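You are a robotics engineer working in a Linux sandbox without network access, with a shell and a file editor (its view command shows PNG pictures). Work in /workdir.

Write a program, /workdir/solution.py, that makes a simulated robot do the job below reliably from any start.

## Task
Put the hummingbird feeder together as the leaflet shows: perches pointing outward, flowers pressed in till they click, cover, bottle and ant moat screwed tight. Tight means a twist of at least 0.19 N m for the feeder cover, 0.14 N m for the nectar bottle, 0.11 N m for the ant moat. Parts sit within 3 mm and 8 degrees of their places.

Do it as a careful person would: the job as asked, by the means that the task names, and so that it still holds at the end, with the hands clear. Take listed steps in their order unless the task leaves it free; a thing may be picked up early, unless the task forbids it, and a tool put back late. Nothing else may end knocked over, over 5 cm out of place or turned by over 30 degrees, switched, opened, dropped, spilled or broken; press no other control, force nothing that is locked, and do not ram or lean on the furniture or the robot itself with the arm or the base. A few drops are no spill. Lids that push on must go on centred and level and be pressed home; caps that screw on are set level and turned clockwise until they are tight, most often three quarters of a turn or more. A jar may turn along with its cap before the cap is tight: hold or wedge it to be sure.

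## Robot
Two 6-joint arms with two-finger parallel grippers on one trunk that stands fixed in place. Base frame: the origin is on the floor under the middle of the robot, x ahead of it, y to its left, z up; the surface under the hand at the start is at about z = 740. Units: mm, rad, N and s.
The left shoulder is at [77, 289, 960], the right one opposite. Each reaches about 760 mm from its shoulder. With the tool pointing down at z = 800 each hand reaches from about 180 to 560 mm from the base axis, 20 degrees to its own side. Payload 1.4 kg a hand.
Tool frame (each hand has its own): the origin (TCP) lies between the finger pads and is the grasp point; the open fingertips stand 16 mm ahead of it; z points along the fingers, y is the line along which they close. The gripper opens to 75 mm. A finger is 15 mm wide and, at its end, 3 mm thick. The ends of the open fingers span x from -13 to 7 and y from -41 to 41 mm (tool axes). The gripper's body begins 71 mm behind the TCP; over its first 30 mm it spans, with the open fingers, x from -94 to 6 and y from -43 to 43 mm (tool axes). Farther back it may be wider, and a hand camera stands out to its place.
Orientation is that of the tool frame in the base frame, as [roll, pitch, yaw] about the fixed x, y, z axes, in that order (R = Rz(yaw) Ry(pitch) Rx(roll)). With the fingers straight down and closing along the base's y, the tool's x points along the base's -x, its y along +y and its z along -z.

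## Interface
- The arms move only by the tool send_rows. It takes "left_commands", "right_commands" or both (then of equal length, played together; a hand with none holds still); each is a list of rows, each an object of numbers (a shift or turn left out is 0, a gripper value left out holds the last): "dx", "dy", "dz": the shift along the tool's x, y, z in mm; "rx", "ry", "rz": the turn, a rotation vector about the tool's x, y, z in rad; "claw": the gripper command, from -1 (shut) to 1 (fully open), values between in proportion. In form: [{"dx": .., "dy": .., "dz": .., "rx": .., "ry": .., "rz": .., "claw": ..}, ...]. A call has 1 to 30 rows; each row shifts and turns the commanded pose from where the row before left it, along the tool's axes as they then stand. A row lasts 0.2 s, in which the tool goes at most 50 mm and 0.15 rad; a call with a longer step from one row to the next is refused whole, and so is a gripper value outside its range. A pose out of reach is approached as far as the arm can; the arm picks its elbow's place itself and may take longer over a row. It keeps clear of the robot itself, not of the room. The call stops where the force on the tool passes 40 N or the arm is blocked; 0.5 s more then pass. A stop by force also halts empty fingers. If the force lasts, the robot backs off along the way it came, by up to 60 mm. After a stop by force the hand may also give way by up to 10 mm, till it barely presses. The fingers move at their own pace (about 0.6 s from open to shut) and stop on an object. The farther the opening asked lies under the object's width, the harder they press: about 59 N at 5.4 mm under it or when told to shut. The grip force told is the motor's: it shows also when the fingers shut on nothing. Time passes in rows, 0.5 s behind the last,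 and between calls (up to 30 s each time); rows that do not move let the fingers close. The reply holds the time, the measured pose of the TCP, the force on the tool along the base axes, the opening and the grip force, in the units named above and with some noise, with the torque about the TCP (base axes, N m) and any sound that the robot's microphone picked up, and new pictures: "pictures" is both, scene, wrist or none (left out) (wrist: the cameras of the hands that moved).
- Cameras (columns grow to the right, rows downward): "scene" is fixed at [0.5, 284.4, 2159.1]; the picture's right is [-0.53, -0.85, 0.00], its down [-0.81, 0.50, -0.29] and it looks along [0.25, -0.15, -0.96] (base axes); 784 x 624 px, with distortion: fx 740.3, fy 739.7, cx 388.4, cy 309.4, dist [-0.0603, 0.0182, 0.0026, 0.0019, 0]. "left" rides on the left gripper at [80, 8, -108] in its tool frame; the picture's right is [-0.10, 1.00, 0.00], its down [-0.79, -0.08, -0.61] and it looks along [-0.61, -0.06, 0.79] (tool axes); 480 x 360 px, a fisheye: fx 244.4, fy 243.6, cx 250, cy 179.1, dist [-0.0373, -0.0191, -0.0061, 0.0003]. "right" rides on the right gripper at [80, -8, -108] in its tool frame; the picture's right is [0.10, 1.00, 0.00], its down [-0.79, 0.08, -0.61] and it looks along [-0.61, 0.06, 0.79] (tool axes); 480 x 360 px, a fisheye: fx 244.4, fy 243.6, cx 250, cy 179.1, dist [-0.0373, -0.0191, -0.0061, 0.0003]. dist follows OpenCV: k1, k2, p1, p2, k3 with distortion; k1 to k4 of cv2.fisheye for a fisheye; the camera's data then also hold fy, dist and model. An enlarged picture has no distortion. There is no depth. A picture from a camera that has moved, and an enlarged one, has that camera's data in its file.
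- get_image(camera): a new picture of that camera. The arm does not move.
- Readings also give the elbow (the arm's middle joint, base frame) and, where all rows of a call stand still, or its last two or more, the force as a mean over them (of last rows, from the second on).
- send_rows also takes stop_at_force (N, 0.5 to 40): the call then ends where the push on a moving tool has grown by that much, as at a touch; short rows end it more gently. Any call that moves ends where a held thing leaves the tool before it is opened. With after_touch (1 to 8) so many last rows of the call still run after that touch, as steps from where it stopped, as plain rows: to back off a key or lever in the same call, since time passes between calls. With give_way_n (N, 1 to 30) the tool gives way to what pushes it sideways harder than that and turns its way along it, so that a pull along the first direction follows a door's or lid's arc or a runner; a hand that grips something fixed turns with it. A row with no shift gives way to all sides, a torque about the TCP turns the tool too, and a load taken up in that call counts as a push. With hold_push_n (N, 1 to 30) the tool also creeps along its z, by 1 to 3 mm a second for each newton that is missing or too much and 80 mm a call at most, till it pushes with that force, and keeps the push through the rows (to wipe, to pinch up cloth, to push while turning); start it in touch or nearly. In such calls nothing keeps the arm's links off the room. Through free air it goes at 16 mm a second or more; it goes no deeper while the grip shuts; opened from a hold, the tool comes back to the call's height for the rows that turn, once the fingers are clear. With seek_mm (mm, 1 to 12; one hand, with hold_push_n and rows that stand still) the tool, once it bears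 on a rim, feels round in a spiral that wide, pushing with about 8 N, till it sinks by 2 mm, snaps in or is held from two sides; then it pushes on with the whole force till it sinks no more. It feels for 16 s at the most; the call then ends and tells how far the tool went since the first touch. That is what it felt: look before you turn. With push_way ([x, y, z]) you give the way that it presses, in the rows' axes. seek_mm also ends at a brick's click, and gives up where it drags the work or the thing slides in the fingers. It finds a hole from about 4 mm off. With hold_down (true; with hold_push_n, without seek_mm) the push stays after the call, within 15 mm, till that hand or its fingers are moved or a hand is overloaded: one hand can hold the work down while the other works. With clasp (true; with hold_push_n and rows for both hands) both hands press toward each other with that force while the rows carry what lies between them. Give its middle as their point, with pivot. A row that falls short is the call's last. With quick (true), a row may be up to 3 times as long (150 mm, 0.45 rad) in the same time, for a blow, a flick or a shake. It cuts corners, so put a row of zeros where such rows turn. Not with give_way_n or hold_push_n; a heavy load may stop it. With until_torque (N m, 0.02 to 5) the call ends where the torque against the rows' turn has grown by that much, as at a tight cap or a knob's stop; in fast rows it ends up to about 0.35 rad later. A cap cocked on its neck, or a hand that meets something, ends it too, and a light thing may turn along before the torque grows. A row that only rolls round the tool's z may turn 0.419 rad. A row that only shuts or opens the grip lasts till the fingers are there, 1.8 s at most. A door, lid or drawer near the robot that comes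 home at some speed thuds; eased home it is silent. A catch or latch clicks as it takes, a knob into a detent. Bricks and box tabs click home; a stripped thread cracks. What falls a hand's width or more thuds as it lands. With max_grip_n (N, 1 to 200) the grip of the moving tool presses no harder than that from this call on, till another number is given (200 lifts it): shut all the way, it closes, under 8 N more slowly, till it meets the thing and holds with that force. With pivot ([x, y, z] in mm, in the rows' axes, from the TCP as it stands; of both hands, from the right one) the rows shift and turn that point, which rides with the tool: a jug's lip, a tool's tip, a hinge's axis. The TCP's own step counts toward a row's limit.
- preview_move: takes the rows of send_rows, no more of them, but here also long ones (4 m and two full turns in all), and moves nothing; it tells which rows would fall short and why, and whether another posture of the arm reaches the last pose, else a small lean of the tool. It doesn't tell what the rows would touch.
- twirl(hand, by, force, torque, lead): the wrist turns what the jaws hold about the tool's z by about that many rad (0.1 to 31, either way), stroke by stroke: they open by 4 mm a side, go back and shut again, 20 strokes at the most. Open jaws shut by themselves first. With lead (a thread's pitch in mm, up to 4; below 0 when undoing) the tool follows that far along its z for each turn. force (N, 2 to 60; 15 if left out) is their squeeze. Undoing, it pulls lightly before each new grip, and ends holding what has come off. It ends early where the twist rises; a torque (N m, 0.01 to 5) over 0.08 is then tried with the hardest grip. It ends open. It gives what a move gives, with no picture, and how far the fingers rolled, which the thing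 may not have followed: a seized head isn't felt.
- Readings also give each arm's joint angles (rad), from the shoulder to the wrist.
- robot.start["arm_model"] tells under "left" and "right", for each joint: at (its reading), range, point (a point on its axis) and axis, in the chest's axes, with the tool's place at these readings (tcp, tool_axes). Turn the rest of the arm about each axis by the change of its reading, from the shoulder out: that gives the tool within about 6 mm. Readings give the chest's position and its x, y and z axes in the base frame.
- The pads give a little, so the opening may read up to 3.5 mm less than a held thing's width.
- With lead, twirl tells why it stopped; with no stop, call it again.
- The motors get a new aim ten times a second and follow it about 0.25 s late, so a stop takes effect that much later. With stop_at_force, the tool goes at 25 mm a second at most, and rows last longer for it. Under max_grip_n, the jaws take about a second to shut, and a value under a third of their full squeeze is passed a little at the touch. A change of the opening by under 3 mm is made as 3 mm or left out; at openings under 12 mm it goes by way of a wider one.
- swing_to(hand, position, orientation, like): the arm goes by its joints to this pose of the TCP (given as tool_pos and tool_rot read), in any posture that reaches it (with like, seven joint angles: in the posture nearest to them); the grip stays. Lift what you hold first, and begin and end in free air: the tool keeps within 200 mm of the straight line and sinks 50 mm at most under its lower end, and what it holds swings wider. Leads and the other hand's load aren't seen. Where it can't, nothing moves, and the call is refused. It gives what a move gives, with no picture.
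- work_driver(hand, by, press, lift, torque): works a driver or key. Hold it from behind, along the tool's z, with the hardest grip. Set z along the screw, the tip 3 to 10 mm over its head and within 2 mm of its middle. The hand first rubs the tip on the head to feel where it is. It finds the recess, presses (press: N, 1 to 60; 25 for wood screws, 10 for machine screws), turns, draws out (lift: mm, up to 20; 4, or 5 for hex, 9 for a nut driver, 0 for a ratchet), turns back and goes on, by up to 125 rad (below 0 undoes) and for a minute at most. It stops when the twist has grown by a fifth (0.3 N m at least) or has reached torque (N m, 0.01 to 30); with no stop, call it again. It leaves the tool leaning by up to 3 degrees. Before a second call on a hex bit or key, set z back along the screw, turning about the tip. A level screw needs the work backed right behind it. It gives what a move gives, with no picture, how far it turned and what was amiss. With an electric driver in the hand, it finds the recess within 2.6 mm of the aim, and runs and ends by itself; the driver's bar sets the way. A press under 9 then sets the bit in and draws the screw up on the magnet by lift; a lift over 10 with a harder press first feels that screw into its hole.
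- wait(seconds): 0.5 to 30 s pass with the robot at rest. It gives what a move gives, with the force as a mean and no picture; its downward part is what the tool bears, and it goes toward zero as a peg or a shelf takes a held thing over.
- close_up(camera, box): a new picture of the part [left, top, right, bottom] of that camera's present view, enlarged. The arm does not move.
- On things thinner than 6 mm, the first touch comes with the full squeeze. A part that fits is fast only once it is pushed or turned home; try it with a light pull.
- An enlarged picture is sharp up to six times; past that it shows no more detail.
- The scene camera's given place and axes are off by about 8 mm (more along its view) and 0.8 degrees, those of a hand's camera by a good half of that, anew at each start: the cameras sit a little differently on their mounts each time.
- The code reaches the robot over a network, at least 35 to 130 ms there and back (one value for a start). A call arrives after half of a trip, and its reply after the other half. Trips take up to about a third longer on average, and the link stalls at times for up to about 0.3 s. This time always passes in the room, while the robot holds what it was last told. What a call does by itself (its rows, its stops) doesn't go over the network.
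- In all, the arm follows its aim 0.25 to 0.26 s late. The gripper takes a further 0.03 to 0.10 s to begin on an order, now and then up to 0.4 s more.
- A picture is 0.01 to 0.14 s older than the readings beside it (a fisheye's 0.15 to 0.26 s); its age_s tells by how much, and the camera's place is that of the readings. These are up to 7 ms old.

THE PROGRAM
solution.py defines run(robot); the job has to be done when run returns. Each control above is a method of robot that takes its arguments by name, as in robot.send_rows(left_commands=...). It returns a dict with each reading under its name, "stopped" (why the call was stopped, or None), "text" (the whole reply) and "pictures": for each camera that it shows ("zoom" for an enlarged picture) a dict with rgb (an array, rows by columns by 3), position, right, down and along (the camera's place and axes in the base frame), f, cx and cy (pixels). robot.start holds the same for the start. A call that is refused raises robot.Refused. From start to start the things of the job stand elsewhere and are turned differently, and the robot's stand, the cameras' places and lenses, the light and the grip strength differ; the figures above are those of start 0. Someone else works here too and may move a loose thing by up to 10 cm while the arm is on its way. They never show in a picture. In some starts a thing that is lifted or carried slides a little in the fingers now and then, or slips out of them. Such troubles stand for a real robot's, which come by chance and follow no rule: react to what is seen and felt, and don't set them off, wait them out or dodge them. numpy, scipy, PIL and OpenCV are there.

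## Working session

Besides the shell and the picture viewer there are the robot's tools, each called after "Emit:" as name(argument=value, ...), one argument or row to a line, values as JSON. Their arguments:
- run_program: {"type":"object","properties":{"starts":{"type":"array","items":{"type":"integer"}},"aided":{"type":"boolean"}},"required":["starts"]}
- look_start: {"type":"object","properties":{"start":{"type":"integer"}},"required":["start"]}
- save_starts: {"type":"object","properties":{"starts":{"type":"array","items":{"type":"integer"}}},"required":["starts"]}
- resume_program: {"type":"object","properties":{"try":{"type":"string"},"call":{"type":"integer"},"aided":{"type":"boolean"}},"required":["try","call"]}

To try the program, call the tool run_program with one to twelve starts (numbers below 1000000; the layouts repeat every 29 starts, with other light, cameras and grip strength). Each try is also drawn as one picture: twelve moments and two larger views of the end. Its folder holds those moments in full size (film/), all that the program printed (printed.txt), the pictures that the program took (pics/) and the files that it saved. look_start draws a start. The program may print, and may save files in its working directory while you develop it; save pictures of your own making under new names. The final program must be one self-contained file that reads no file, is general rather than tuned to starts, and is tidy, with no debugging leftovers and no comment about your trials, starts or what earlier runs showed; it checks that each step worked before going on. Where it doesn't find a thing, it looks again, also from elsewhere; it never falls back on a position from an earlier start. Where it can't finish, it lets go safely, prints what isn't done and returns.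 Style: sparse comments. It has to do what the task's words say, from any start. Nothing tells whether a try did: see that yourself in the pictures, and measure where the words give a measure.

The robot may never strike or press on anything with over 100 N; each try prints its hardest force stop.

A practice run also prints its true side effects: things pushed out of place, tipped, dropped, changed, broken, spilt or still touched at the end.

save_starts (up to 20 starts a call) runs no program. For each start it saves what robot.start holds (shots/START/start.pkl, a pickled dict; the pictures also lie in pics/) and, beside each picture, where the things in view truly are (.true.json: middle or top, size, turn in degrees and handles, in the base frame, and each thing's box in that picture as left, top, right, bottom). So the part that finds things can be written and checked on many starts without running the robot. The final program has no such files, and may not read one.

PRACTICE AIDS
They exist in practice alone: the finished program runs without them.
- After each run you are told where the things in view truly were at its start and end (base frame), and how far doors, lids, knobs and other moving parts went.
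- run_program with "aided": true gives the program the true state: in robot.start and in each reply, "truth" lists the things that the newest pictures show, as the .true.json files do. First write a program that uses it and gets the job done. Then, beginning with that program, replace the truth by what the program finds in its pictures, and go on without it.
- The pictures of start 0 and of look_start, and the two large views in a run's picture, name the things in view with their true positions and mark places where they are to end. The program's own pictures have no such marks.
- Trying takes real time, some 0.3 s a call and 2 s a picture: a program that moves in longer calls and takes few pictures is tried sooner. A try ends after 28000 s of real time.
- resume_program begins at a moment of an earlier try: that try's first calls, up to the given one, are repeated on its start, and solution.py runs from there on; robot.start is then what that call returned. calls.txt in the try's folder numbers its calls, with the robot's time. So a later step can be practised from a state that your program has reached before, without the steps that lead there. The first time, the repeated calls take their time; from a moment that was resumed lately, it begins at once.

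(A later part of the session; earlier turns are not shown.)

Emit:
run_program(
  starts=[116,122,123,124,125,126,127,128,129,130,131,133],
  aided=true,
)

```text
start 116: the program ran to its end; ended at 1623 s after 891 calls; force stops 0; side effects: none; picture: runs/049_start116/film.png
truly, at the start (base frame, mm): feeder basin middle [478.0, -58.0, 754.0], turned 28.0 degrees; perch middle [257.0, 315.0, 746.0], turned 84.0 degrees; perch middle [253.0, 96.0, 746.0], turned -163.0 degrees; perch middle [328.0, 168.0, 754.0], turned -70.0 degrees; perch middle [314.0, -17.0, 746.0], turned 77.0 degrees; perch middle [562.0, 385.0, 746.0], turned 41.0 degrees; feeder cover middle [332.0, -322.0, 756.0], turned 85.0 degrees; feeding flower middle [482.0, 348.0, 750.0], turned -105.0 degrees; feeding flower middle [545.0, 152.0, 750.0], turned 124.0 degrees; feeding flower middle [277.0, 367.0, 750.0], turned 63.0 degrees; feeding flower middle [244.0, -76.0, 750.0], turned 86.0 degrees; feeding flower middle [531.0, 212.0, 750.0], turned 172.0 degrees; nectar bottle middle [539.0, -229.0, 827.0], turned -28.0 degrees; ant moat middle [548.0, -431.0, 762.0], turned -108.0 degrees; drying board middle [400.0, 240.0, 750.0], turned -90.0 degrees; bottle block middle [563.0, -311.0, 755.0], turned -98.0 degrees
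truly, at the end (base frame, mm): feeder basin middle [315.0, -94.0, 754.0], turned 147.0 degrees; perch middle [400.0, -123.0, 757.0], turned -15.0 degrees; perch middle [227.0, -131.0, 757.0], turned -159.0 degrees; perch middle [255.0, -28.0, 757.0], turned 129.0 degrees; perch middle [317.0, -190.0, 757.0], turned -87.0 degrees; perch middle [362.0, -23.0, 757.0], turned 57.0 degrees; feeder cover middle [312.0, -99.0, 776.0], turned 19.0 degrees; feeding flower middle [326.0, -141.0, 776.0], turned -135.0 degrees; feeding flower middle [325.0, -57.0, 776.0], turned -124.0 degrees; feeding flower middle [277.0, -125.0, 776.0], turned 5.0 degrees; feeding flower middle [276.0, -73.0, 776.0], turned 165.0 degrees; feeding flower middle [356.0, -98.0, 776.0], turned -75.0 degrees; nectar bottle middle [312.0, -99.0, 860.0], turned -175.0 degrees; ant moat middle [312.0, -99.0, 970.0], turned 155.0 degrees; drying board middle [400.0, 240.0, 750.0], turned -90.0 degrees; bottle block middle [563.0, -311.0, 755.0], turned -98.0 degrees
cpu 172 calls 891 None

start 122: the program ran to its end; ended at 1384 s after 764 calls; force stops 0; side effects: none; picture: runs/049_start122/film.png
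truly, at the start (base frame, mm): feeder basin middle [302.0, -43.0, 754.0], turned -8.0 degrees; perch middle [308.0, 98.0, 746.0], turned -61.0 degrees; perch middle [262.0, 300.0, 746.0], turned -160.0 degrees; perch middle [251.0, 388.0, 746.0], turned -177.0 degrees; perch middle [301.0, 527.0, 746.0], turned -7.0 degrees; perch middle [524.0, 29.0, 746.0], turned -12.0 degrees; feeder cover middle [307.0, -236.0, 756.0], turned 87.0 degrees; feeding flower middle [484.0, 202.0, 750.0], turned 99.0 degrees; feeding flower middle [427.0, 532.0, 750.0], turned 101.0 degrees; feeding flower middle [489.0, 323.0, 750.0], turned 146.0 degrees; feeding flower middle [577.0, 58.0, 750.0], turned 87.0 degrees; feeding flower middle [544.0, 243.0, 750.0], turned 107.0 degrees; nectar bottle middle [375.0, -412.0, 768.0], turned -140.0 degrees; ant moat middle [548.0, -53.0, 762.0], turned 131.0 degrees; drying board middle [400.0, 340.0, 750.0], turned -90.0 degrees; bottle block middle [500.0, -200.0, 755.0], turned -90.0 degrees
truly, at the end (base frame, mm): feeder basin middle [284.0, -53.0, 754.0], turned 163.0 degrees; perch middle [210.0, -113.0, 757.0], turned -143.0 degrees; perch middle [208.0, -6.0, 757.0], turned 145.0 degrees; perch middle [312.0, -145.0, 757.0], turned -71.0 degrees; perch middle [373.0, -57.0, 757.0], turned 2.0 degrees; perch middle [309.0, 28.0, 757.0], turned 73.0 degrees; feeder cover middle [282.0, -59.0, 776.0], turned 15.0 degrees; feeding flower middle [298.0, -18.0, 776.0], turned 125.0 degrees; feeding flower middle [246.0, -82.0, 776.0], turned -43.0 degrees; feeding flower middle [248.0, -31.0, 776.0], turned 25.0 degrees; feeding flower middle [294.0, -101.0, 776.0], turned -51.0 degrees; feeding flower middle [326.0, -61.0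, 776.0], turned 1.0 degrees; nectar bottle middle [282.0, -59.0, 860.0], turned 58.0 degrees; ant moat middle [282.0, -59.0, 970.0], turned -119.0 degrees; drying board middle [400.0, 340.0, 750.0], turned -90.0 degrees; bottle block middle [500.0, -200.0, 755.0], turned -90.0 degrees
cpu 166 calls 764 None

start 123: the program ran to its end; ended at 1387 s after 785 calls; force stops 0; side effects: none; picture: runs/049_start123/film.png
truly, at the start (base frame, mm): feeder basin middle [431.0, 130.0, 754.0], turned 88.0 degrees; perch middle [346.0, 370.0, 746.0], turned 28.0 degrees; perch middle [311.0, 534.0, 746.0], turned -166.0 degrees; perch middle [539.0, 573.0, 746.0], turned 147.0 degrees; perch middle [494.0, 329.0, 761.0], turned 1.0 degrees; perch middle [300.0, 99.0, 746.0], turned -83.0 degrees; feeder cover middle [356.0, -94.0, 756.0], turned 169.0 degrees; feeding flower middle [307.0, 245.0, 750.0], turned 111.0 degrees; feeding flower middle [397.0, 546.0, 750.0], turned 85.0 degrees; feeding flower middle [391.0, 465.0, 750.0], turned -112.0 degrees; feeding flower middle [557.0, 285.0, 750.0], turned 136.0 degrees; feeding flower middle [551.0, 403.0, 750.0], turned -38.0 degrees; nectar bottle middle [601.0, -121.0, 827.0], turned 0.0 degrees; ant moat middle [479.0, -329.0, 762.0], turned 14.0 degrees; drying board middle [472.0, 381.0, 750.0], turned -89.0 degrees; bottle block middle [558.0, -55.0, 755.0], turned -122.0 degrees
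truly, at the end (base frame, mm): feeder basin middle [343.0, 59.0, 754.0], turned 178.0 degrees; perch middle [286.0, -18.0, 757.0], turned -128.0 degrees; perch middle [430.0, 78.0, 757.0], turned 16.0 degrees; perch middle [346.0, 144.0, 757.0], turned 88.0 degrees; perch middle [257.0, 85.0, 757.0], turned 160.0 degrees; perch middle [393.0, -22.0, 757.0], turned -56.0 degrees; feeder cover middle [342.0, 53.0, 776.0], turned 122.0 degrees; feeding flower middle [332.0, 96.0, 776.0], turned 84.0 degrees; feeding flower middle [326.0, 13.0, 776.0], turned -41.0 degrees; feeding flower middle [376.0, 25.0, 776.0], turned -120.0 degrees; feeding flower middle [380.0, 76.0, 776.0], turned 131.0 degrees; feeding flower middle [299.0, 57.0, 776.0], turned -121.0 degrees; nectar bottle middle [342.0, 53.0, 860.0], turned 176.0 degrees; ant moat middle [342.0, 53.0, 970.0], turned -99.0 degrees; drying board middle [473.0, 381.0, 750.0], turned -89.0 degrees
cpu 160 calls 785 None

start 124: the program ran to its end; ended at 1521 s after 812 calls; force stops 0; side effects: none; picture: runs/049_start124/film.png
truly, at the start (base frame, mm): feeder basin middle [495.0, -50.0, 754.0], turned -90.0 degrees; perch middle [287.0, 77.0, 746.0], turned -170.0 degrees; perch middle [308.0, 457.0, 746.0], turned 107.0 degrees; perch middle [338.0, -86.0, 746.0], turned 114.0 degrees; perch middle [632.0, -130.0, 746.0], turned 62.0 degrees; perch middle [627.0, -39.0, 746.0], turned -105.0 degrees; feeder cover middle [403.0, -280.0, 756.0], turned 180.0 degrees; feeding flower middle [573.0, 137.0, 750.0], turned -53.0 degrees; feeding flower middle [353.0, 305.0, 750.0], turned 93.0 degrees; feeding flower middle [371.0, 255.0, 750.0], turned 93.0 degrees; feeding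 flower middle [344.0, 171.0, 750.0], turned -109.0 degrees; feeding flower middle [570.0, 209.0, 750.0], turned -57.0 degrees; nectar bottle middle [410.0, -488.0, 768.0], turned -89.0 degrees; ant moat middle [573.0, -445.0, 762.0], turned 54.0 degrees; bottle block middle [550.0, -300.0, 755.0], turned -90.0 degrees; drying board middle [450.0, 240.0, 750.0], turned -90.0 degrees
truly, at the end (base frame, mm): feeder basin middle [341.0, -79.0, 754.0], turned -61.0 degrees; perch middle [362.0, -166.0, 757.0], turned -80.0 degrees; perch middle [279.0, -15.0, 757.0], turned 138.0 degrees; perch middle [266.0, -121.0, 757.0], turned -151.0 degrees; perch middle [436.0, -88.0, 757.0], turned -7.0 degrees; perch middle [384.0, 6.0, 757.0], turned 66.0 degrees; feeder cover middle [345.0, -77.0, 776.0], turned 147.0 degrees; feeding flower middle [388.0, -88.0, 776.0], turned 24.0 degrees; feeding flower middle [348.0, -121.0, 776.0], turned 85.0 degrees; feeding flower middle [318.0, -42.0, 776.0], turned -20.0 degrees; feeding flower middle [370.0, -40.0, 776.0], turned 57.0 degrees; feeding flower middle [304.0, -92.0, 776.0], turned 8.0 degrees; nectar bottle middle [345.0, -77.0, 860.0], turned 31.0 degrees; ant moat middle [345.0, -77.0, 970.0], turned 148.0 degrees; drying board middle [450.0, 240.0, 750.0], turned -90.0 degrees; bottle block middle [550.0, -300.0, 755.0], turned -90.0 degrees
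cpu 162 calls 812 None

start 125: the program ran to its end; ended at 1622 s after 909 calls; force stops 0; side effects: none; picture: runs/049_start125/film.png
truly, at the start (base frame, mm): feeder basin middle [555.0, -27.0, 754.0], turned 170.0 degrees; perch middle [632.0, 375.0, 746.0], turned -83.0 degrees; perch middle [549.0, 342.0, 746.0], turned 29.0 degrees; perch middle [531.0, 175.0, 746.0], turned -139.0 degrees; perch middle [344.0, 103.0, 746.0], turned 31.0 degrees; perch middle [340.0, 13.0, 746.0], turned 152.0 degrees; feeder cover middle [371.0, -271.0, 756.0], turned 176.0 degrees; feeding flower middle [307.0, 401.0, 751.0], turned -74.0 degrees; feeding flower middle [310.0, 271.0, 750.0], turned 44.0 degrees; feeding flower middle [468.0, 126.0, 750.0], turned 176.0 degrees; feeding flower middle [408.0, 479.0, 750.0], turned -180.0 degrees; feeding flower middle [607.0, 111.0, 750.0], turned 81.0 degrees; nectar bottle middle [547.0, -344.0, 827.0], turned -62.0 degrees; ant moat middle [478.0, -523.0, 762.0], turned -100.0 degrees; drying board middle [420.0, 312.0, 750.0], turned -90.0 degrees; bottle block middle [553.0, -258.0, 755.0], turned -64.0 degrees
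truly, at the end (base frame, mm): feeder basin middle [393.0, -94.0, 754.0], turned 122.0 degrees; perch middle [366.0, -8.0, 757.0], turned 104.0 degrees; perch middle [354.0, -181.0, 757.0], turned -112.0 degrees; perch middle [297.0, -90.0, 757.0], turned 177.0 degrees; perch middle [458.0, -155.0, 757.0], turned -40.0 degrees; perch middle [465.0, -48.0, 757.0], turned 33.0 degrees; feeder cover middle [388.0, -97.0, 776.0], turned -18.0 degrees; feeding flower middle [344.0, -96.0, 776.0], turned 135.0 degrees; feeding flower middle [375.0, -55.0, 776.0], turned -160.0 degrees; feeding flower middle [424.0, -71.0, 776.0], turned -64.0 degrees; feeding flower middle [423.0, -123.0, 776.0], turned -129.0 degrees; feeding flower middle [374.0, -138.0, 776.0], turned -30.0 degrees; nectar bottle middle [388.0, -97.0, 860.0], turned 89.0 degrees; ant moat middle [388.0, -97.0, 970.0], turned 131.0 degrees; drying board middle [420.0, 312.0, 750.0], turned -90.0 degrees; bottle block middle [553.0, -258.0, 755.0], turned -64.0 degrees
cpu 197 calls 909 None

start 126: the program ran to its end; ended at 1471 s after 811 calls; force stops 0; side effects: none; picture: runs/049_start126/film.png
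truly, at the start (base frame, mm): feeder basin middle [446.0, 95.0, 754.0], turned -72.0 degrees; perch middle [372.0, 570.0, 746.0], turned 165.0 degrees; perch middle [299.0, 474.0, 746.0], turned 92.0 degrees; perch middle [301.0, 264.0, 746.0], turned -142.0 degrees; perch middle [372.0, 345.0, 755.0], turned -23.0 degrees; perch middle [659.0, 478.0, 746.0], turned 169.0 degrees; feeder cover middle [435.0, -185.0, 756.0], turned -117.0 degrees; feeding flower middle [376.0, 242.0, 750.0], turned 76.0 degrees; feeding flower middle [575.0, 412.0, 750.0], turned -79.0 degrees; feeding flower middle [468.0, 549.0, 750.0], turned -178.0 degrees; feeding flower middle [302.0, 85.0, 750.0], turned 80.0 degrees; feeding flower middle [570.0, 310.0, 750.0], turned -112.0 degrees; nectar bottle middle [587.0, -99.0, 768.0], turned -180.0 degrees; ant moat middle [620.0, -395.0, 762.0], turned -77.0 degrees; drying board middle [450.0, 390.0, 750.0], turned -90.0 degrees; bottle block middle [634.0, -184.0, 755.0], turned -80.0 degrees
truly, at the end (base frame, mm): feeder basin middle [366.0, -68.0, 754.0], turned 101.0 degrees; perch middle [450.0, -51.0, 757.0], turned 11.0 degrees; perch middle [278.0, -31.0, 757.0], turned 156.0 degrees; perch middle [299.0, -136.0, 757.0], turned -132.0 degrees; perch middle [371.0, 21.0, 757.0], turned 84.0 degrees; perch middle [406.0, -148.0, 757.0], turned -60.0 degrees; feeder cover middle [361.0, -69.0, 776.0], turned -78.0 degrees; feeding flower middle [339.0, -31.0, 776.0], turned -173.0 degrees; feeding flower middle [318.0, -78.0, 776.0], turned 162.0 degrees; feeding flower middle [356.0, -113.0, 776.0], turned 40.0 degrees; feeding flower middle [390.0, -37.0, 776.0], turned -133.0 degrees; feeding flower middle [401.0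, -87.0, 776.0], turned 116.0 degrees; nectar bottle middle [361.0, -69.0, 860.0], turned 47.0 degrees; ant moat middle [361.0, -69.0, 970.0], turned -104.0 degrees; drying board middle [450.0, 390.0, 750.0], turned -90.0 degrees
cpu 191 calls 811 None

start 127: the program ran to its end; ended at 1585 s after 980 calls; force stops 0; side effects: none; picture: runs/049_start127/film.png
truly, at the start (base frame, mm): feeder basin middle [502.0, -37.0, 754.0], turned 96.0 degrees; perch middle [295.0, 451.0, 746.0], turned -77.0 degrees; perch middle [249.0, 120.0, 746.0], turned -107.0 degrees; perch middle [242.0, 250.0, 746.0], turned 94.0 degrees; perch middle [567.0, 250.0, 746.0], turned -165.0 degrees; perch middle [345.0, 44.0, 746.0], turned -82.0 degrees; feeder cover middle [370.0, -227.0, 756.0], turned 84.0 degrees; feeding flower middle [311.0, 184.0, 750.0], turned 121.0 degrees; feeding flower middle [493.0, 376.0, 750.0], turned -34.0 degrees; feeding flower middle [496.0, 260.0, 750.0], turned -14.0 degrees; feeding flower middle [292.0, 335.0, 750.0], turned -140.0 degrees; feeding flower middle [282.0, -120.0, 750.0], turned -128.0 degrees; nectar bottle middle [485.0, -475.0, 768.0], turned -89.0 degrees; ant moat middle [318.0, -365.0, 762.0], turned -28.0 degrees; drying board middle [400.0, 290.0, 750.0], turned -90.0 degrees; bottle block middle [500.0, -250.0, 755.0], turned -90.0 degrees
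truly, at the end (base frame, mm): feeder basin middle [274.0, 3.0, 754.0], turned -42.0 degrees; perch middle [367.0, 27.0, 757.0], turned 12.0 degrees; perch middle [287.0, 98.0, 757.0], turned 83.0 degrees; perch middle [217.0, -61.0, 757.0], turned -132.0 degrees; perch middle [324.0, -72.0, 757.0], turned -59.0 degrees; perch middle [195.0, 44.0, 757.0], turned 157.0 degrees; feeder cover middle [278.0, 7.0, 776.0], turned 58.0 degrees; feeding flower middle [312.0, 35.0, 776.0], turned 88.0 degrees; feeding flower middle [267.0, -36.0, 776.0], turned -136.0 degrees; feeding flower middle [315.0, -16.0, 776.0], turned -105.0 degrees; feeding flower middle [262.0, 48.0, 776.0], turned 68.0 degrees; feeding flower middle [234.0, 4.0, 776.0], turned 119.0 degrees; nectar bottle middle [278.0, 7.0, 860.0], turned -57.0 degrees; ant moat middle [278.0, 7.0, 970.0], turned 152.0 degrees; drying board middle [400.0, 290.0, 750.0], turned -90.0 degrees; bottle block middle [500.0, -250.0, 755.0], turned -90.0 degrees
cpu 256 calls 980 None

start 128: the program ran to its end; ended at 1625 s after 889 calls; force stops 0; side effects: none; picture: runs/049_start128/film.png
truly, at the start (base frame, mm): feeder basin middle [378.0, 11.0, 754.0], turned -61.0 degrees; perch middle [682.0, 238.0, 746.0], turned -27.0 degrees; perch middle [471.0, 342.0, 761.0], turned 0.0 degrees; perch middle [313.0, 397.0, 746.0], turned -40.0 degrees; perch middle [359.0, 226.0, 746.0], turned -5.0 degrees; perch middle [540.0, 32.0, 746.0], turned 5.0 degrees; feeder cover middle [407.0, -252.0, 756.0], turned 30.0 degrees; feeding flower middle [368.0, 465.0, 750.0], turned -43.0 degrees; feeding flower middle [330.0, 172.0, 750.0], turned 9.0 degrees; feeding flower middle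 [532.0, 313.0, 750.0], turned 119.0 degrees; feeding flower middle [300.0, 248.0, 750.0], turned -148.0 degrees; feeding flower middle [559.0, 118.0, 750.0], turned 83.0 degrees; nectar bottle middle [675.0, -301.0, 767.0], turned -15.0 degrees; ant moat middle [592.0, -103.0, 762.0], turned -173.0 degrees; drying board middle [450.0, 290.0, 750.0], turned -90.0 degrees; bottle block middle [567.0, -289.0, 755.0], turned -89.0 degrees
truly, at the end (base frame, mm): feeder basin middle [379.0, -72.0, 754.0], turned 86.0 degrees; perch middle [396.0, -160.0, 757.0], turned -76.0 degrees; perch middle [304.0, -13.0, 757.0], turned 140.0 degrees; perch middle [465.0, -77.0, 757.0], turned -4.0 degrees; perch middle [408.0, 14.0, 757.0], turned 69.0 degrees; perch middle [297.0, -119.0, 757.0], turned -148.0 degrees; feeder cover middle [374.0, -71.0, 776.0], turned -130.0 degrees; feeding flower middle [337.0, -95.0, 776.0], turned -36.0 degrees; feeding flower middle [390.0, -30.0, 776.0], turned 45.0 degrees; feeding flower middle [385.0, -114.0, 776.0], turned -4.0 degrees; feeding flower middle [340.0, -43.0, 776.0], turned -179.0 degrees; feeding flower middle [418.0, -74.0, 776.0], turned -164.0 degrees; nectar bottle middle [374.0, -71.0, 860.0], turned -41.0 degrees; ant moat middle [374.0, -71.0, 970.0], turned 163.0 degrees; drying board middle [451.0, 290.0, 750.0], turned -90.0 degrees; bottle block middle [564.0, -289.0, 755.0], turned -90.0 degrees
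cpu 174 calls 889 None

start 129: the program ran to its end; ended at 1543 s after 822 calls; force stops 0; side effects: none; picture: runs/049_start129/film.png
truly, at the start (base frame, mm): feeder basin middle [524.0, 101.0, 754.0], turned 90.0 degrees; perch middle [358.0, 623.0, 746.0], turned -10.0 degrees; perch middle [312.0, 553.0, 746.0], turned 161.0 degrees; perch middle [352.0, 226.0, 746.0], turned -6.0 degrees; perch middle [583.0, 437.0, 746.0], turned 67.0 degrees; perch middle [594.0, 592.0, 746.0], turned -58.0 degrees; feeder cover middle [416.0, -239.0, 756.0], turned -122.0 degrees; feeding flower middle [574.0, 334.0, 750.0], turned -81.0 degrees; feeding flower middle [362.0, 405.0, 750.0], turned -6.0 degrees; feeding flower middle [466.0, 224.0, 750.0], turned 13.0 degrees; feeding flower middle [298.0, 415.0, 750.0], turned 13.0 degrees; feeding flower middle [542.0, 245.0, 750.0], turned 49.0 degrees; nectar bottle middle [626.0, -201.0, 768.0], turned -49.0 degrees; ant moat middle [390.0, 9.0, 762.0], turned 94.0 degrees; drying board middle [450.0, 440.0, 750.0], turned -90.0 degrees; bottle block middle [611.0, -92.0, 755.0], turned -101.0 degrees
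truly, at the end (base frame, mm): feeder basin middle [363.0, -50.0, 754.0], turned -157.0 degrees; perch middle [444.0, -102.0, 757.0], turned -31.0 degrees; perch middle [345.0, -144.0, 757.0], turned -103.0 degrees; perch middle [275.0, -63.0, 757.0], turned -175.0 degrees; perch middle [434.0, 5.0, 757.0], turned 42.0 degrees; perch middle [330.0, 29.0, 757.0], turned 112.0 degrees; feeder cover middle [366.0, -55.0, 776.0], turned -105.0 degrees; feeding flower middle [323.0, -44.0, 776.0], turned 176.0 degrees; feeding flower middle [393.0, -90.0, 776.0], turned 33.0 degrees; feeding flower middle [363.0, -11.0, 776.0], turned 125.0 degrees; feeding flower middle [341.0, -92.0, 776.0], turned 141.0 degrees; feeding flower middle [407.0, -40.0, 776.0], turned 145.0 degrees; nectar bottle middle [366.0, -55.0, 860.0], turned 21.0 degrees; ant moat middle [366.0, -55.0, 970.0], turned 74.0 degrees; drying board middle [450.0, 440.0, 750.0], turned -90.0 degrees
cpu 176 calls 822 None

start 130: the program ran to its end; ended at 1523 s after 904 calls; force stops 0; side effects: none; picture: runs/049_start130/film.png
truly, at the start (base frame, mm): feeder basin middle [480.0, -75.0, 754.0], turned 101.0 degrees; perch middle [524.0, 411.0, 746.0], turned 98.0 degrees; perch middle [306.0, 108.0, 746.0], turned -128.0 degrees; perch middle [467.0, 445.0, 746.0], turned -93.0 degrees; perch middle [659.0, 281.0, 746.0], turned -164.0 degrees; perch middle [300.0, 17.0, 746.0], turned 160.0 degrees; feeder cover middle [339.0, -357.0, 756.0], turned 12.0 degrees; feeding flower middle [549.0, 199.0, 750.0], turned -122.0 degrees; feeding flower middle [372.0, 85.0, 750.0], turned 132.0 degrees; feeding flower middle [342.0, 401.0, 750.0], turned 155.0 degrees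; feeding flower middle [333.0, -42.0, 750.0], turned -78.0 degrees; feeding flower middle [341.0, -128.0, 750.0], turned 1.0 degrees; nectar bottle middle [543.0, -227.0, 827.0], turned 147.0 degrees; ant moat middle [472.0, -443.0, 762.0], turned -115.0 degrees; drying board middle [450.0, 240.0, 750.0], turned -90.0 degrees; bottle block middle [496.0, -309.0, 755.0], turned -81.0 degrees
truly, at the end (base frame, mm): feeder basin middle [368.0, -146.0, 754.0], turned -5.0 degrees; perch middle [280.0, -160.0, 757.0], turned -167.0 degrees; perch middle [322.0, -62.0, 757.0], turned 121.0 degrees; perch middle [360.0, -231.0, 757.0], turned -95.0 degrees; perch middle [429.0, -72.0, 757.0], turned 49.0 degrees; perch middle [452.0, -176.0, 757.0], turned -24.0 degrees; feeder cover middle [369.0, -140.0, 776.0], turned 3.0 degrees; feeding flower middle [411.0, -152.0, 776.0], turned 138.0 degrees; feeding flower middle [393.0, -103.0, 776.0], turned 66.0 degrees; feeding flower middle [371.0, -184.0, 776.0], turned 69.0 degrees; feeding flower middle [328.0, -156.0, 776.0], turned 13.0 degrees; feeding flower middle [341.0, -106.0, 776.0], turned 29.0 degrees; nectar bottle middle [369.0, -140.0, 860.0], turned -105.0 degrees; ant moat middle [369.0, -140.0, 970.0], turned -121.0 degrees; drying board middle [450.0, 240.0, 750.0], turned -90.0 degrees; bottle block middle [496.0, -309.0, 755.0], turned -81.0 degrees
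cpu 164 calls 904 None

start 131: the program ran to its end; ended at 1738 s after 945 calls; force stops 0; side effects: none; picture: runs/049_start131/film.png
truly, at the start (base frame, mm): feeder basin middle [545.0, 1.0, 754.0], turned -92.0 degrees; perch middle [643.0, 131.0, 746.0], turned -38.0 degrees; perch middle [361.0, 114.0, 746.0], turned 165.0 degrees; perch middle [370.0, 37.0, 746.0], turned 86.0 degrees; perch middle [353.0, 202.0, 746.0], turned 85.0 degrees; perch middle [656.0, 244.0, 746.0], turned 38.0 degrees; feeder cover middle [443.0, -307.0, 756.0], turned -4.0 degrees; feeding flower middle [595.0, 320.0, 750.0], turned -85.0 degrees; feeding flower middle [521.0, 506.0, 751.0], turned -90.0 degrees; feeding flower middle [374.0, 322.0, 750.0], turned 6.0 degrees; feeding flower middle [356.0, 261.0, 750.0], turned -38.0 degrees; feeding flower middle [383.0, -33.0, 750.0], turned -98.0 degrees; nectar bottle middle [581.0, -384.0, 768.0], turned 162.0 degrees; ant moat middle [497.0, -184.0, 762.0], turned -15.0 degrees; drying board middle [489.0, 310.0, 750.0], turned -88.0 degrees; bottle block middle [600.0, -250.0, 755.0], turned -90.0 degrees
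truly, at the end (base frame, mm): feeder basin middle [432.0, -80.0, 754.0], turned 118.0 degrees; perch middle [337.0, -70.0, 757.0], turned 173.0 degrees; perch middle [389.0, -165.0, 757.0], turned -112.0 degrees; perch middle [412.0, 7.0, 757.0], turned 99.0 degrees; perch middle [508.0, -40.0, 757.0], turned 28.0 degrees; perch middle [493.0, -146.0, 757.0], turned -43.0 degrees; feeder cover middle [428.0, -83.0, 776.0], turned -51.0 degrees; feeding flower middle [443.0, -124.0, 776.0], turned 180.0 degrees; feeding flower middle [393.0, -110.0, 776.0], turned -156.0 degrees; feeding flower middle [471.0, -80.0, 776.0], turned -133.0 degrees; feeding flower middle [439.0, -40.0, 776.0], turned -85.0 degrees; feeding flower middle [391.0, -59.0, 776.0], turned -21.0 degrees; nectar bottle middle [428.0, -83.0, 860.0], turned 42.0 degrees; ant moat middle [428.0, -83.0, 970.0], turned -129.0 degrees; drying board middle [489.0, 310.0, 750.0], turned -88.0 degrees
cpu 210 calls 945 None

start 133: the program ran to its end; ended at 1808 s after 1014 calls; force stops 0; side effects: none; picture: runs/049_start133/film.png
truly, at the start (base frame, mm): feeder basin middle [545.0, 100.0, 754.0], turned -90.0 degrees; perch middle [636.0, 247.0, 746.0], turned -138.0 degrees; perch middle [331.0, 201.0, 746.0], turned -159.0 degrees; perch middle [661.0, 382.0, 746.0], turned -163.0 degrees; perch middle [382.0, 568.0, 746.0], turned 106.0 degrees; perch middle [412.0, 132.0, 746.0], turned 44.0 degrees; feeder cover middle [440.0, -186.0, 756.0], turned -75.0 degrees; feeding flower middle [531.0, 478.0, 752.0], turned -84.0 degrees; feeding flower middle [390.0, 274.0, 750.0], turned -117.0 degrees; feeding flower middle [448.0, 227.0, 750.0], turned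 -99.0 degrees; feeding flower middle [561.0, 568.0, 750.0], turned 25.0 degrees; feeding flower middle [663.0, 144.0, 750.0], turned 112.0 degrees; nectar bottle middle [426.0, -326.0, 768.0], turned -78.0 degrees; ant moat middle [393.0, 31.0, 762.0], turned -23.0 degrees; drying board middle [463.0, 381.0, 750.0], turned -86.0 degrees; bottle block middle [600.0, -150.0, 755.0], turned -90.0 degrees
truly, at the end (base frame, mm): feeder basin middle [400.0, -41.0, 754.0], turned 139.0 degrees; perch middle [456.0, 24.0, 757.0], turned 50.0 degrees; perch middle [308.0, -66.0, 757.0], turned -165.0 degrees; perch middle [349.0, 33.0, 757.0], turned 122.0 degrees; perch middle [389.0, -136.0, 757.0], turned -95.0 degrees; perch middle [480.0, -80.0, 757.0], turned -23.0 degrees; feeder cover middle [396.0, -45.0, 776.0], turned 79.0 degrees; feeding flower middle [402.0, -89.0, 776.0], turned 4.0 degrees; feeding flower middle [366.0, -13.0, 776.0], turned 9.0 degrees; feeding flower middle [418.0, -6.0, 776.0], turned 141.0 degrees; feeding flower middle [440.0, -53.0, 776.0], turned 110.0 degrees; feeding flower middle [356.0, -63.0, 776.0], turned 176.0 degrees; nectar bottle middle [396.0, -45.0, 860.0], turned -75.0 degrees; ant moat middle [396.0, -45.0, 970.0], turned -178.0 degrees; drying board middle [463.0, 381.0, 750.0], turned -86.0 degrees
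cpu 305 calls 1014 None
```

```bash
cd /workdir/dev; for d in ../runs/049_*; do r=$(basename $d); echo "== $r"; ./lg $r 160 | grep -E "SETBACK|stock|^site" | awk '/^site/{s=$0; if(s!=p) n++; p=s; next}{print} END{print "  sites",n}'; ./lg $r 200 | grep -E "tight" | awk '{printf "  %s", $0} END{print ""}' | sed -E 's/tight//g' | cut -c1-200; done; OMP_NUM_THREADS=1 python t41.py 049 | tail -8
```

```text
== 049_start116
SETBACK 124 the left arm was stopped: stopped in row 5 (left hand): the held thing left the tool; the commanded pose is now the measured one
 stock 129 board [401. 236. 750.] (np.float64(0.4101219873587213), np.float64(-10.211094922813354))
 stock 139 flower [533. 209. 751.] (np.float64(0.0), np.float64(-44.55))
 stock 140 flower [547. 149. 750.] (np.float64(0.0), np.float64(-49.49999999999997))
  sites 2
    235 [ -0.1 -0.04 20.44 0.06 -0.21 160. ]    745 [ -0.16 0.21 11.59 -0.18 0.16 -75.65]    884 [ -0.18 0.05 162.22 -0.76 0.95 121.31]
== 049_start122
  sites 2
    128 [ -0.09 -0.09 20.55 -0.22 -0.23 139.99]    621 [ 0.05 0.12 11.18 0.3 -0.13 -133.66]    757 [ -0.03 -0.06 162.24 -0.52 -0.04 15.61]
== 049_start123
  sites 1
    160 [ 0.1 -0.05 20.64 0.2 0.16 160.05]    623 [ 0.15 0.3 11.6 0.2 0.26 -146.52]    774 [ -0.29 0.06 163.18 -0.73 0.21 -92.85]
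== 049_start124
  sites 1
    153 [ -0.13 0.11 20.51 -0.1 -0.1 -80. ]    654 [ -0.38 -0.08 11.38 -0.1 0.14 -137.49]    806 [ -0.61 -0.12 162.37 -1.31 -0.54 -62.3 ]
== 049_start125
SETBACK 533 the grip on the flower failed
  sites 2
    197 [ -0.06 -0.08 20.54 0.08 0.21 -140.13]    735 [ -0.02 0.08 11.2 -0.18 -0.07 -49.59]    902 [ 0.09 -0.15 163.5 2.34 -1.8 -178.63]
== 049_start126
SETBACK 546 the right arm was stopped: out of reach
  sites 2
    138 [ -0.07 -0.02 20.45 0.26 -0.03 -179.87]    654 [ 0.16 0.17 11.13 -0.27 -0.11 164.27]    804 [ -0.05 -0.16 163.24 -0.68 -1.15 -135.41]
== 049_start127
SETBACK 132 the perch is not where it was
SETBACK 464 the flower is not where it was
SETBACK 518 the flower is not where it was
  sites 3
    232 [-0.05 0.03 20.69 -0.3 -0.23 99.93]    825 [ -0.22 -0.3 10.94 -0.08 -0.1 147.36]    972 [ -0.2 -0.08 161.47 -0.23 -0.37 -145.09]
== 049_start128
SETBACK 67 the right arm was stopped: stopped in row 5 (right hand): the held thing left the tool; the commanded pose is now the measured one
SETBACK 90 the basin is not where it was
  sites 4
    191 [ 0.02 0.04 20.49 0.05 -0.11 0.57]    713 [ 0.06 -0.01 11.27 -0.23 -0.08 -87.59]    882 [ 0.12 -0.08 163.38 1.67 -0.57 -140.09]
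== 049_start129
SETBACK 175 the perch is not where it was
  sites 1
    144 [ 0.02 -0.03 20.67 0.17 -0.03 -20.07]    666 [ 0.36 -0.1 11.76 -0.11 -0.54 78.81]    815 [ 0. -0.1 162.9 -1.09 0.19 81.42]
== 049_start130
  sites 2
    165 [ 0.1 -0.02 20.67 0.35 -0.07 80.41]    749 [ 0.3 0.2 11.86 0.17 -0.26 113.16]    897 [ 0.24 -0.35 162.98 0.35 -0.27 -39.72]
== 049_start131
SETBACK 750 the moat could not be lined up
SETBACK 770 the moat could not be lined up
SETBACK 785 the moat could not be lined up
  sites 2
    163 [ 0.03 -0.18 20.82 0.22 0.08 119.16]    708 [ -0.11 0.17 11.34 0.02 0.36 -152.29]    938 [ 0.16 -0.22 162.95 -0.48 -0.84 -161.22]
== 049_start133
SETBACK 530 the left hand met something
SETBACK 550 the hand did not get to the flower
SETBACK 839 the moat could not be lined up
  sites 1
    174 [ -0.06 -0.11 20.44 0.15 0.09 -60.24]    813 [ -0.01 -0.24 11.65 -0.02 -0.18 -103.65]    999 [ 0.16 -0.03 162.91 0.58 -0.8 -100.2 ]
start133 c+0.3/3.1 p-0.9/3.4 p+1.0/0.6 p+0.7/0.4 p+0.3/-1.0 p+0.3/0.6 p+0.6/1.3 f+1.0/0.2 f+1.0/-0.1 f+1.0/0.4 f+1.4/1.3 f+0.7/0.3 b+0.6/0.6 m+1.0/1.5
perch True 59 [[0.5, 1.0], [0.4, 1.3], [0.5, 0.7]]
perch False 10 [[1.1, 1.6], [3.6, 4.4], [0.5, 1.0]]
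flower True 60 [[0.4, 0.9], [0.2, 1.5], [0.4, 0.7]]
flower False 5 [[1.4, 2.0], [3.7, 4.7], [0.7, 1.2]]
cover True 12 [[0.9, 1.7], [2.9, 3.2], [0.3, 0.5]]
bottle True 12 [[0.8, 1.0], [0.3, 2.4], [0.5, 0.8]]
moat True 12 [[0.7, 1.5], [0.5, 1.5], [0.3, 0.6]]
```

```bash
cd /workdir/dev; for d in ../runs/048_* ../runs/049_*; do r=$(basename $d); echo -n "$r "; ./lg $r 200 | awk '/stroke/{s=$3"/"$6} /slip/{l=s" sl"$2} /tight/{printf " | %s", l} END{print ""}'; done; for d in ../runs/049_*; do ./lg $(basename $d) 900 | grep review | grep -o "\[[TFN][A-Za-z, ]*\]" | tr -d '\n '| sed 's/True/T/g; s/False/F/g; s/None/-/g'; echo; done
```

```text
048_start1  | 30.0/0.45 sl22.7 | 30.0/0.42 sl28.1 | 30.0/0.54 sl18.2
048_start16  | 30.0/0.3 sl21.5 | 30.0/0.34 sl28.8 | 30.0/0.51 sl23.1
048_start2  | 30.0/0.23 sl19.1 | 30.0/0.34 sl28.8 | 30.0/0.33 sl23.4
048_start20  | 30.0/0.37 sl18.0 | 30.0/0.4 sl29.3 | 30.0/0.32 sl25.5
048_start22  | 30.0/0.3 sl16.3 | 30.0/0.45 sl25.5 | 30.0/0.28 sl26.5
048_start23  | 30.0/0.32 sl20.0 | 30.0/0.31 sl23.1 | 30.0/0.33 sl24.5
048_start24  | 30.0/0.52 sl22.3 | 30.0/0.38 sl29.3 | 30.0/0.4 sl22.7
048_start25  | 30.0/0.36 sl21.4 | 30.0/0.35 sl24.9 | 30.0/0.38 sl27.1
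048_start27  | 30.0/0.41 sl16.7 | 30.0/0.39 sl28.2 | 30.0/0.28 sl29.4
048_start3  | 30.0/0.33 sl19.6 | 30.0/0.32 sl24.8 | 30.0/0.28 sl29.1
048_start4  | 30.0/0.42 sl13.9 | 30.0/0.33 sl25.6 | 30.0/0.37 sl23.6
048_start5  | 30.0/0.45 sl21.4 | 30.0/0.49 sl26.5 | 30.0/0.35 sl24.2
049_start116  | 30.0/0.32 sl23.6 | 30.0/0.38 sl23.4 | 30.0/0.25 sl24.7
049_start122  | 30.0/0.34 sl22.0 | 30.0/0.26 sl24.2 | 30.0/0.3 sl20.0
049_start123  | 30.0/0.32 sl18.3 | 30.0/0.33 sl26.9 | 30.0/0.29 sl23.8
049_start124  | 30.0/0.31 sl19.7 | 30.0/0.35 sl25.0 | 30.0/0.41 sl20.9
049_start125  | 30.0/0.4 sl17.0 | 30.0/0.45 sl28.8 | 30.0/0.32 sl28.7
049_start126  | 30.0/0.48 sl20.4 | 30.0/0.44 sl28.1 | 30.0/0.31 sl25.5
049_start127  | 30.0/0.43 sl15.9 | 30.0/0.39 sl27.8 | 30.0/0.29 sl17.4
049_start128  | 30.0/0.39 sl20.9 | 30.0/0.45 sl28.6 | 30.0/0.42 sl24.0
049_start129  | 30.0/0.33 sl21.2 | 30.0/0.42 sl23.6 | 30.0/0.38 sl26.8
049_start130  | 30.0/0.44 sl18.7 | 30.0/0.35 sl28.8 | 30.0/0.28 sl22.7
049_start131  | 30.0/0.26 sl20.3 | 30.0/0.38 sl25.3 | 30.0/0.25 sl27.5
049_start133  | 30.0/0.27 sl17.0 | 30.0/0.39 sl27.8 | 30.0/0.32 sl29.1
[T][T][T][-][T][T][T][-][T][T]
[T][T][T][T][T][T][T][T][T][T]
[T,T][T,T][T,T][T,T][T,T][T,T][T,-][T,T][-,T][T,T]
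[T][T][T][T][T][-][T][T][T][T]
[T][-][T][T][T][T][T][T][-][T]
[T][T][T][T][-][-][T][T][T][T]
[T][T][T][-][T][T][T][T][T][T]
[T][T][T][T][T][T][T][T][T][T]
[T][T][T][-][T][T][T][T][-][T]
[T][T][T][T][T][T][T][T][T][-]
[T][-][T][T][T][T][-][T][T][T]
[-,T][T,T][T,T][T,T][T,T][T,T][T,T][-,T][T,T][T,T]
```

```bash
cd /workdir/dev; ls; wc -l src/* final.py lib.py; cat build.py
```

```text
__pycache__
a.txt
b.txt
b15
ba.py
base.py
build.py
cal10.pkl
cal18.pkl
cal2.pkl
cal8.pkl
calls.py
ck.py
cur.py
cur_perch.py
dump.py
dv.py
ed.py
ev.py
exp.py
fake.py
final.py
fit0.py
g1.py
g2.py
g3.py
g4.py
g4b.py
lg
lib.py
mont.py
obs.pkl
offset
ov_310.jpg
ov_312.jpg
ov_316.jpg
ov_318.jpg
ov_319.jpg
ov_321.jpg
ov_323.jpg
ov_325.jpg
ov_327.jpg
ov_329.jpg
ov_331.jpg
ov_333.jpg
ov_335.jpg
ov_339.jpg
ov_340.jpg
ov_341.jpg
ov_343.jpg
ov_345.jpg
ov_347.jpg
ov_350.jpg
ov_351.jpg
ov_352.jpg
ov_353.jpg
ov_355.jpg
ov_356.jpg
ov_357.jpg
ov_358.jpg
ov_359.jpg
ov_360.jpg
ov_361.jpg
ov_362.jpg
ov_363.jpg
ov_364.jpg
ov_366.jpg
ov_367.jpg
ov_368.jpg
ov_370.jpg
ov_371.jpg
ov_372.jpg
ov_373.jpg
ov_374.jpg
ov_375.jpg
ov_376.jpg
ov_377.jpg
ov_378.jpg
ov_379.jpg
ov_380.jpg
ov_381.jpg
ov_382.jpg
ov_383.jpg
ov_384.jpg
ov_385.jpg
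ov_752.jpg
ov_754.jpg
rec.py
rp.py
seg
sfit.py
sfit2.py
sm.py
src
stub.py
t1.py
t10.py
t11.py
t12.py
t13.py
t14.py
t15.py
t16.py
t17.py
t18.py
t19.py
t2.py
t20.py
t21.py
t22.py
t23.py
t24.py
t25.py
t26.py
t27.py
t28.py
t29.py
t3.py
t30.py
t31.py
t32.py
t33.py
t34.py
t35.py
t36.py
t37.py
t38.py
t39.py
t4.py
t40.py
t41.py
t42.py
t43.py
t44.py
t45.py
t46.py
t47.py
t48.py
t5.py
t6.py
t7.py
t8.py
t9.py
tn.py
tr.py
truth.py
v1.py
   160 src/a_geometry.py
   155 src/b_shapes.py
   254 src/c_vision.py
   133 src/d_estimate.py
   134 src/e_arm.py
   433 src/f_room.py
   266 src/g_plan.py
   320 src/h_job.py
   470 src/i_feeder.py
  2307 final.py
  2341 lib.py
  6973 total
import glob,sys
src='\n\n'.join(open(f).read() for f in sorted(glob.glob('/workdir/dev/src/*.py')))
open('/workdir/dev/lib.py','w').write(src)
final=''.join(l for l in src.splitlines(True) if not l.rstrip().endswith('# DEV'))
open('/workdir/dev/final.py','w').write(final)
if 'final' in sys.argv: open('/workdir/solution.py','w').write(final)
if 'stub' in sys.argv: open('/workdir/solution.py','w').write(open('/workdir/dev/stub.py').read())
```

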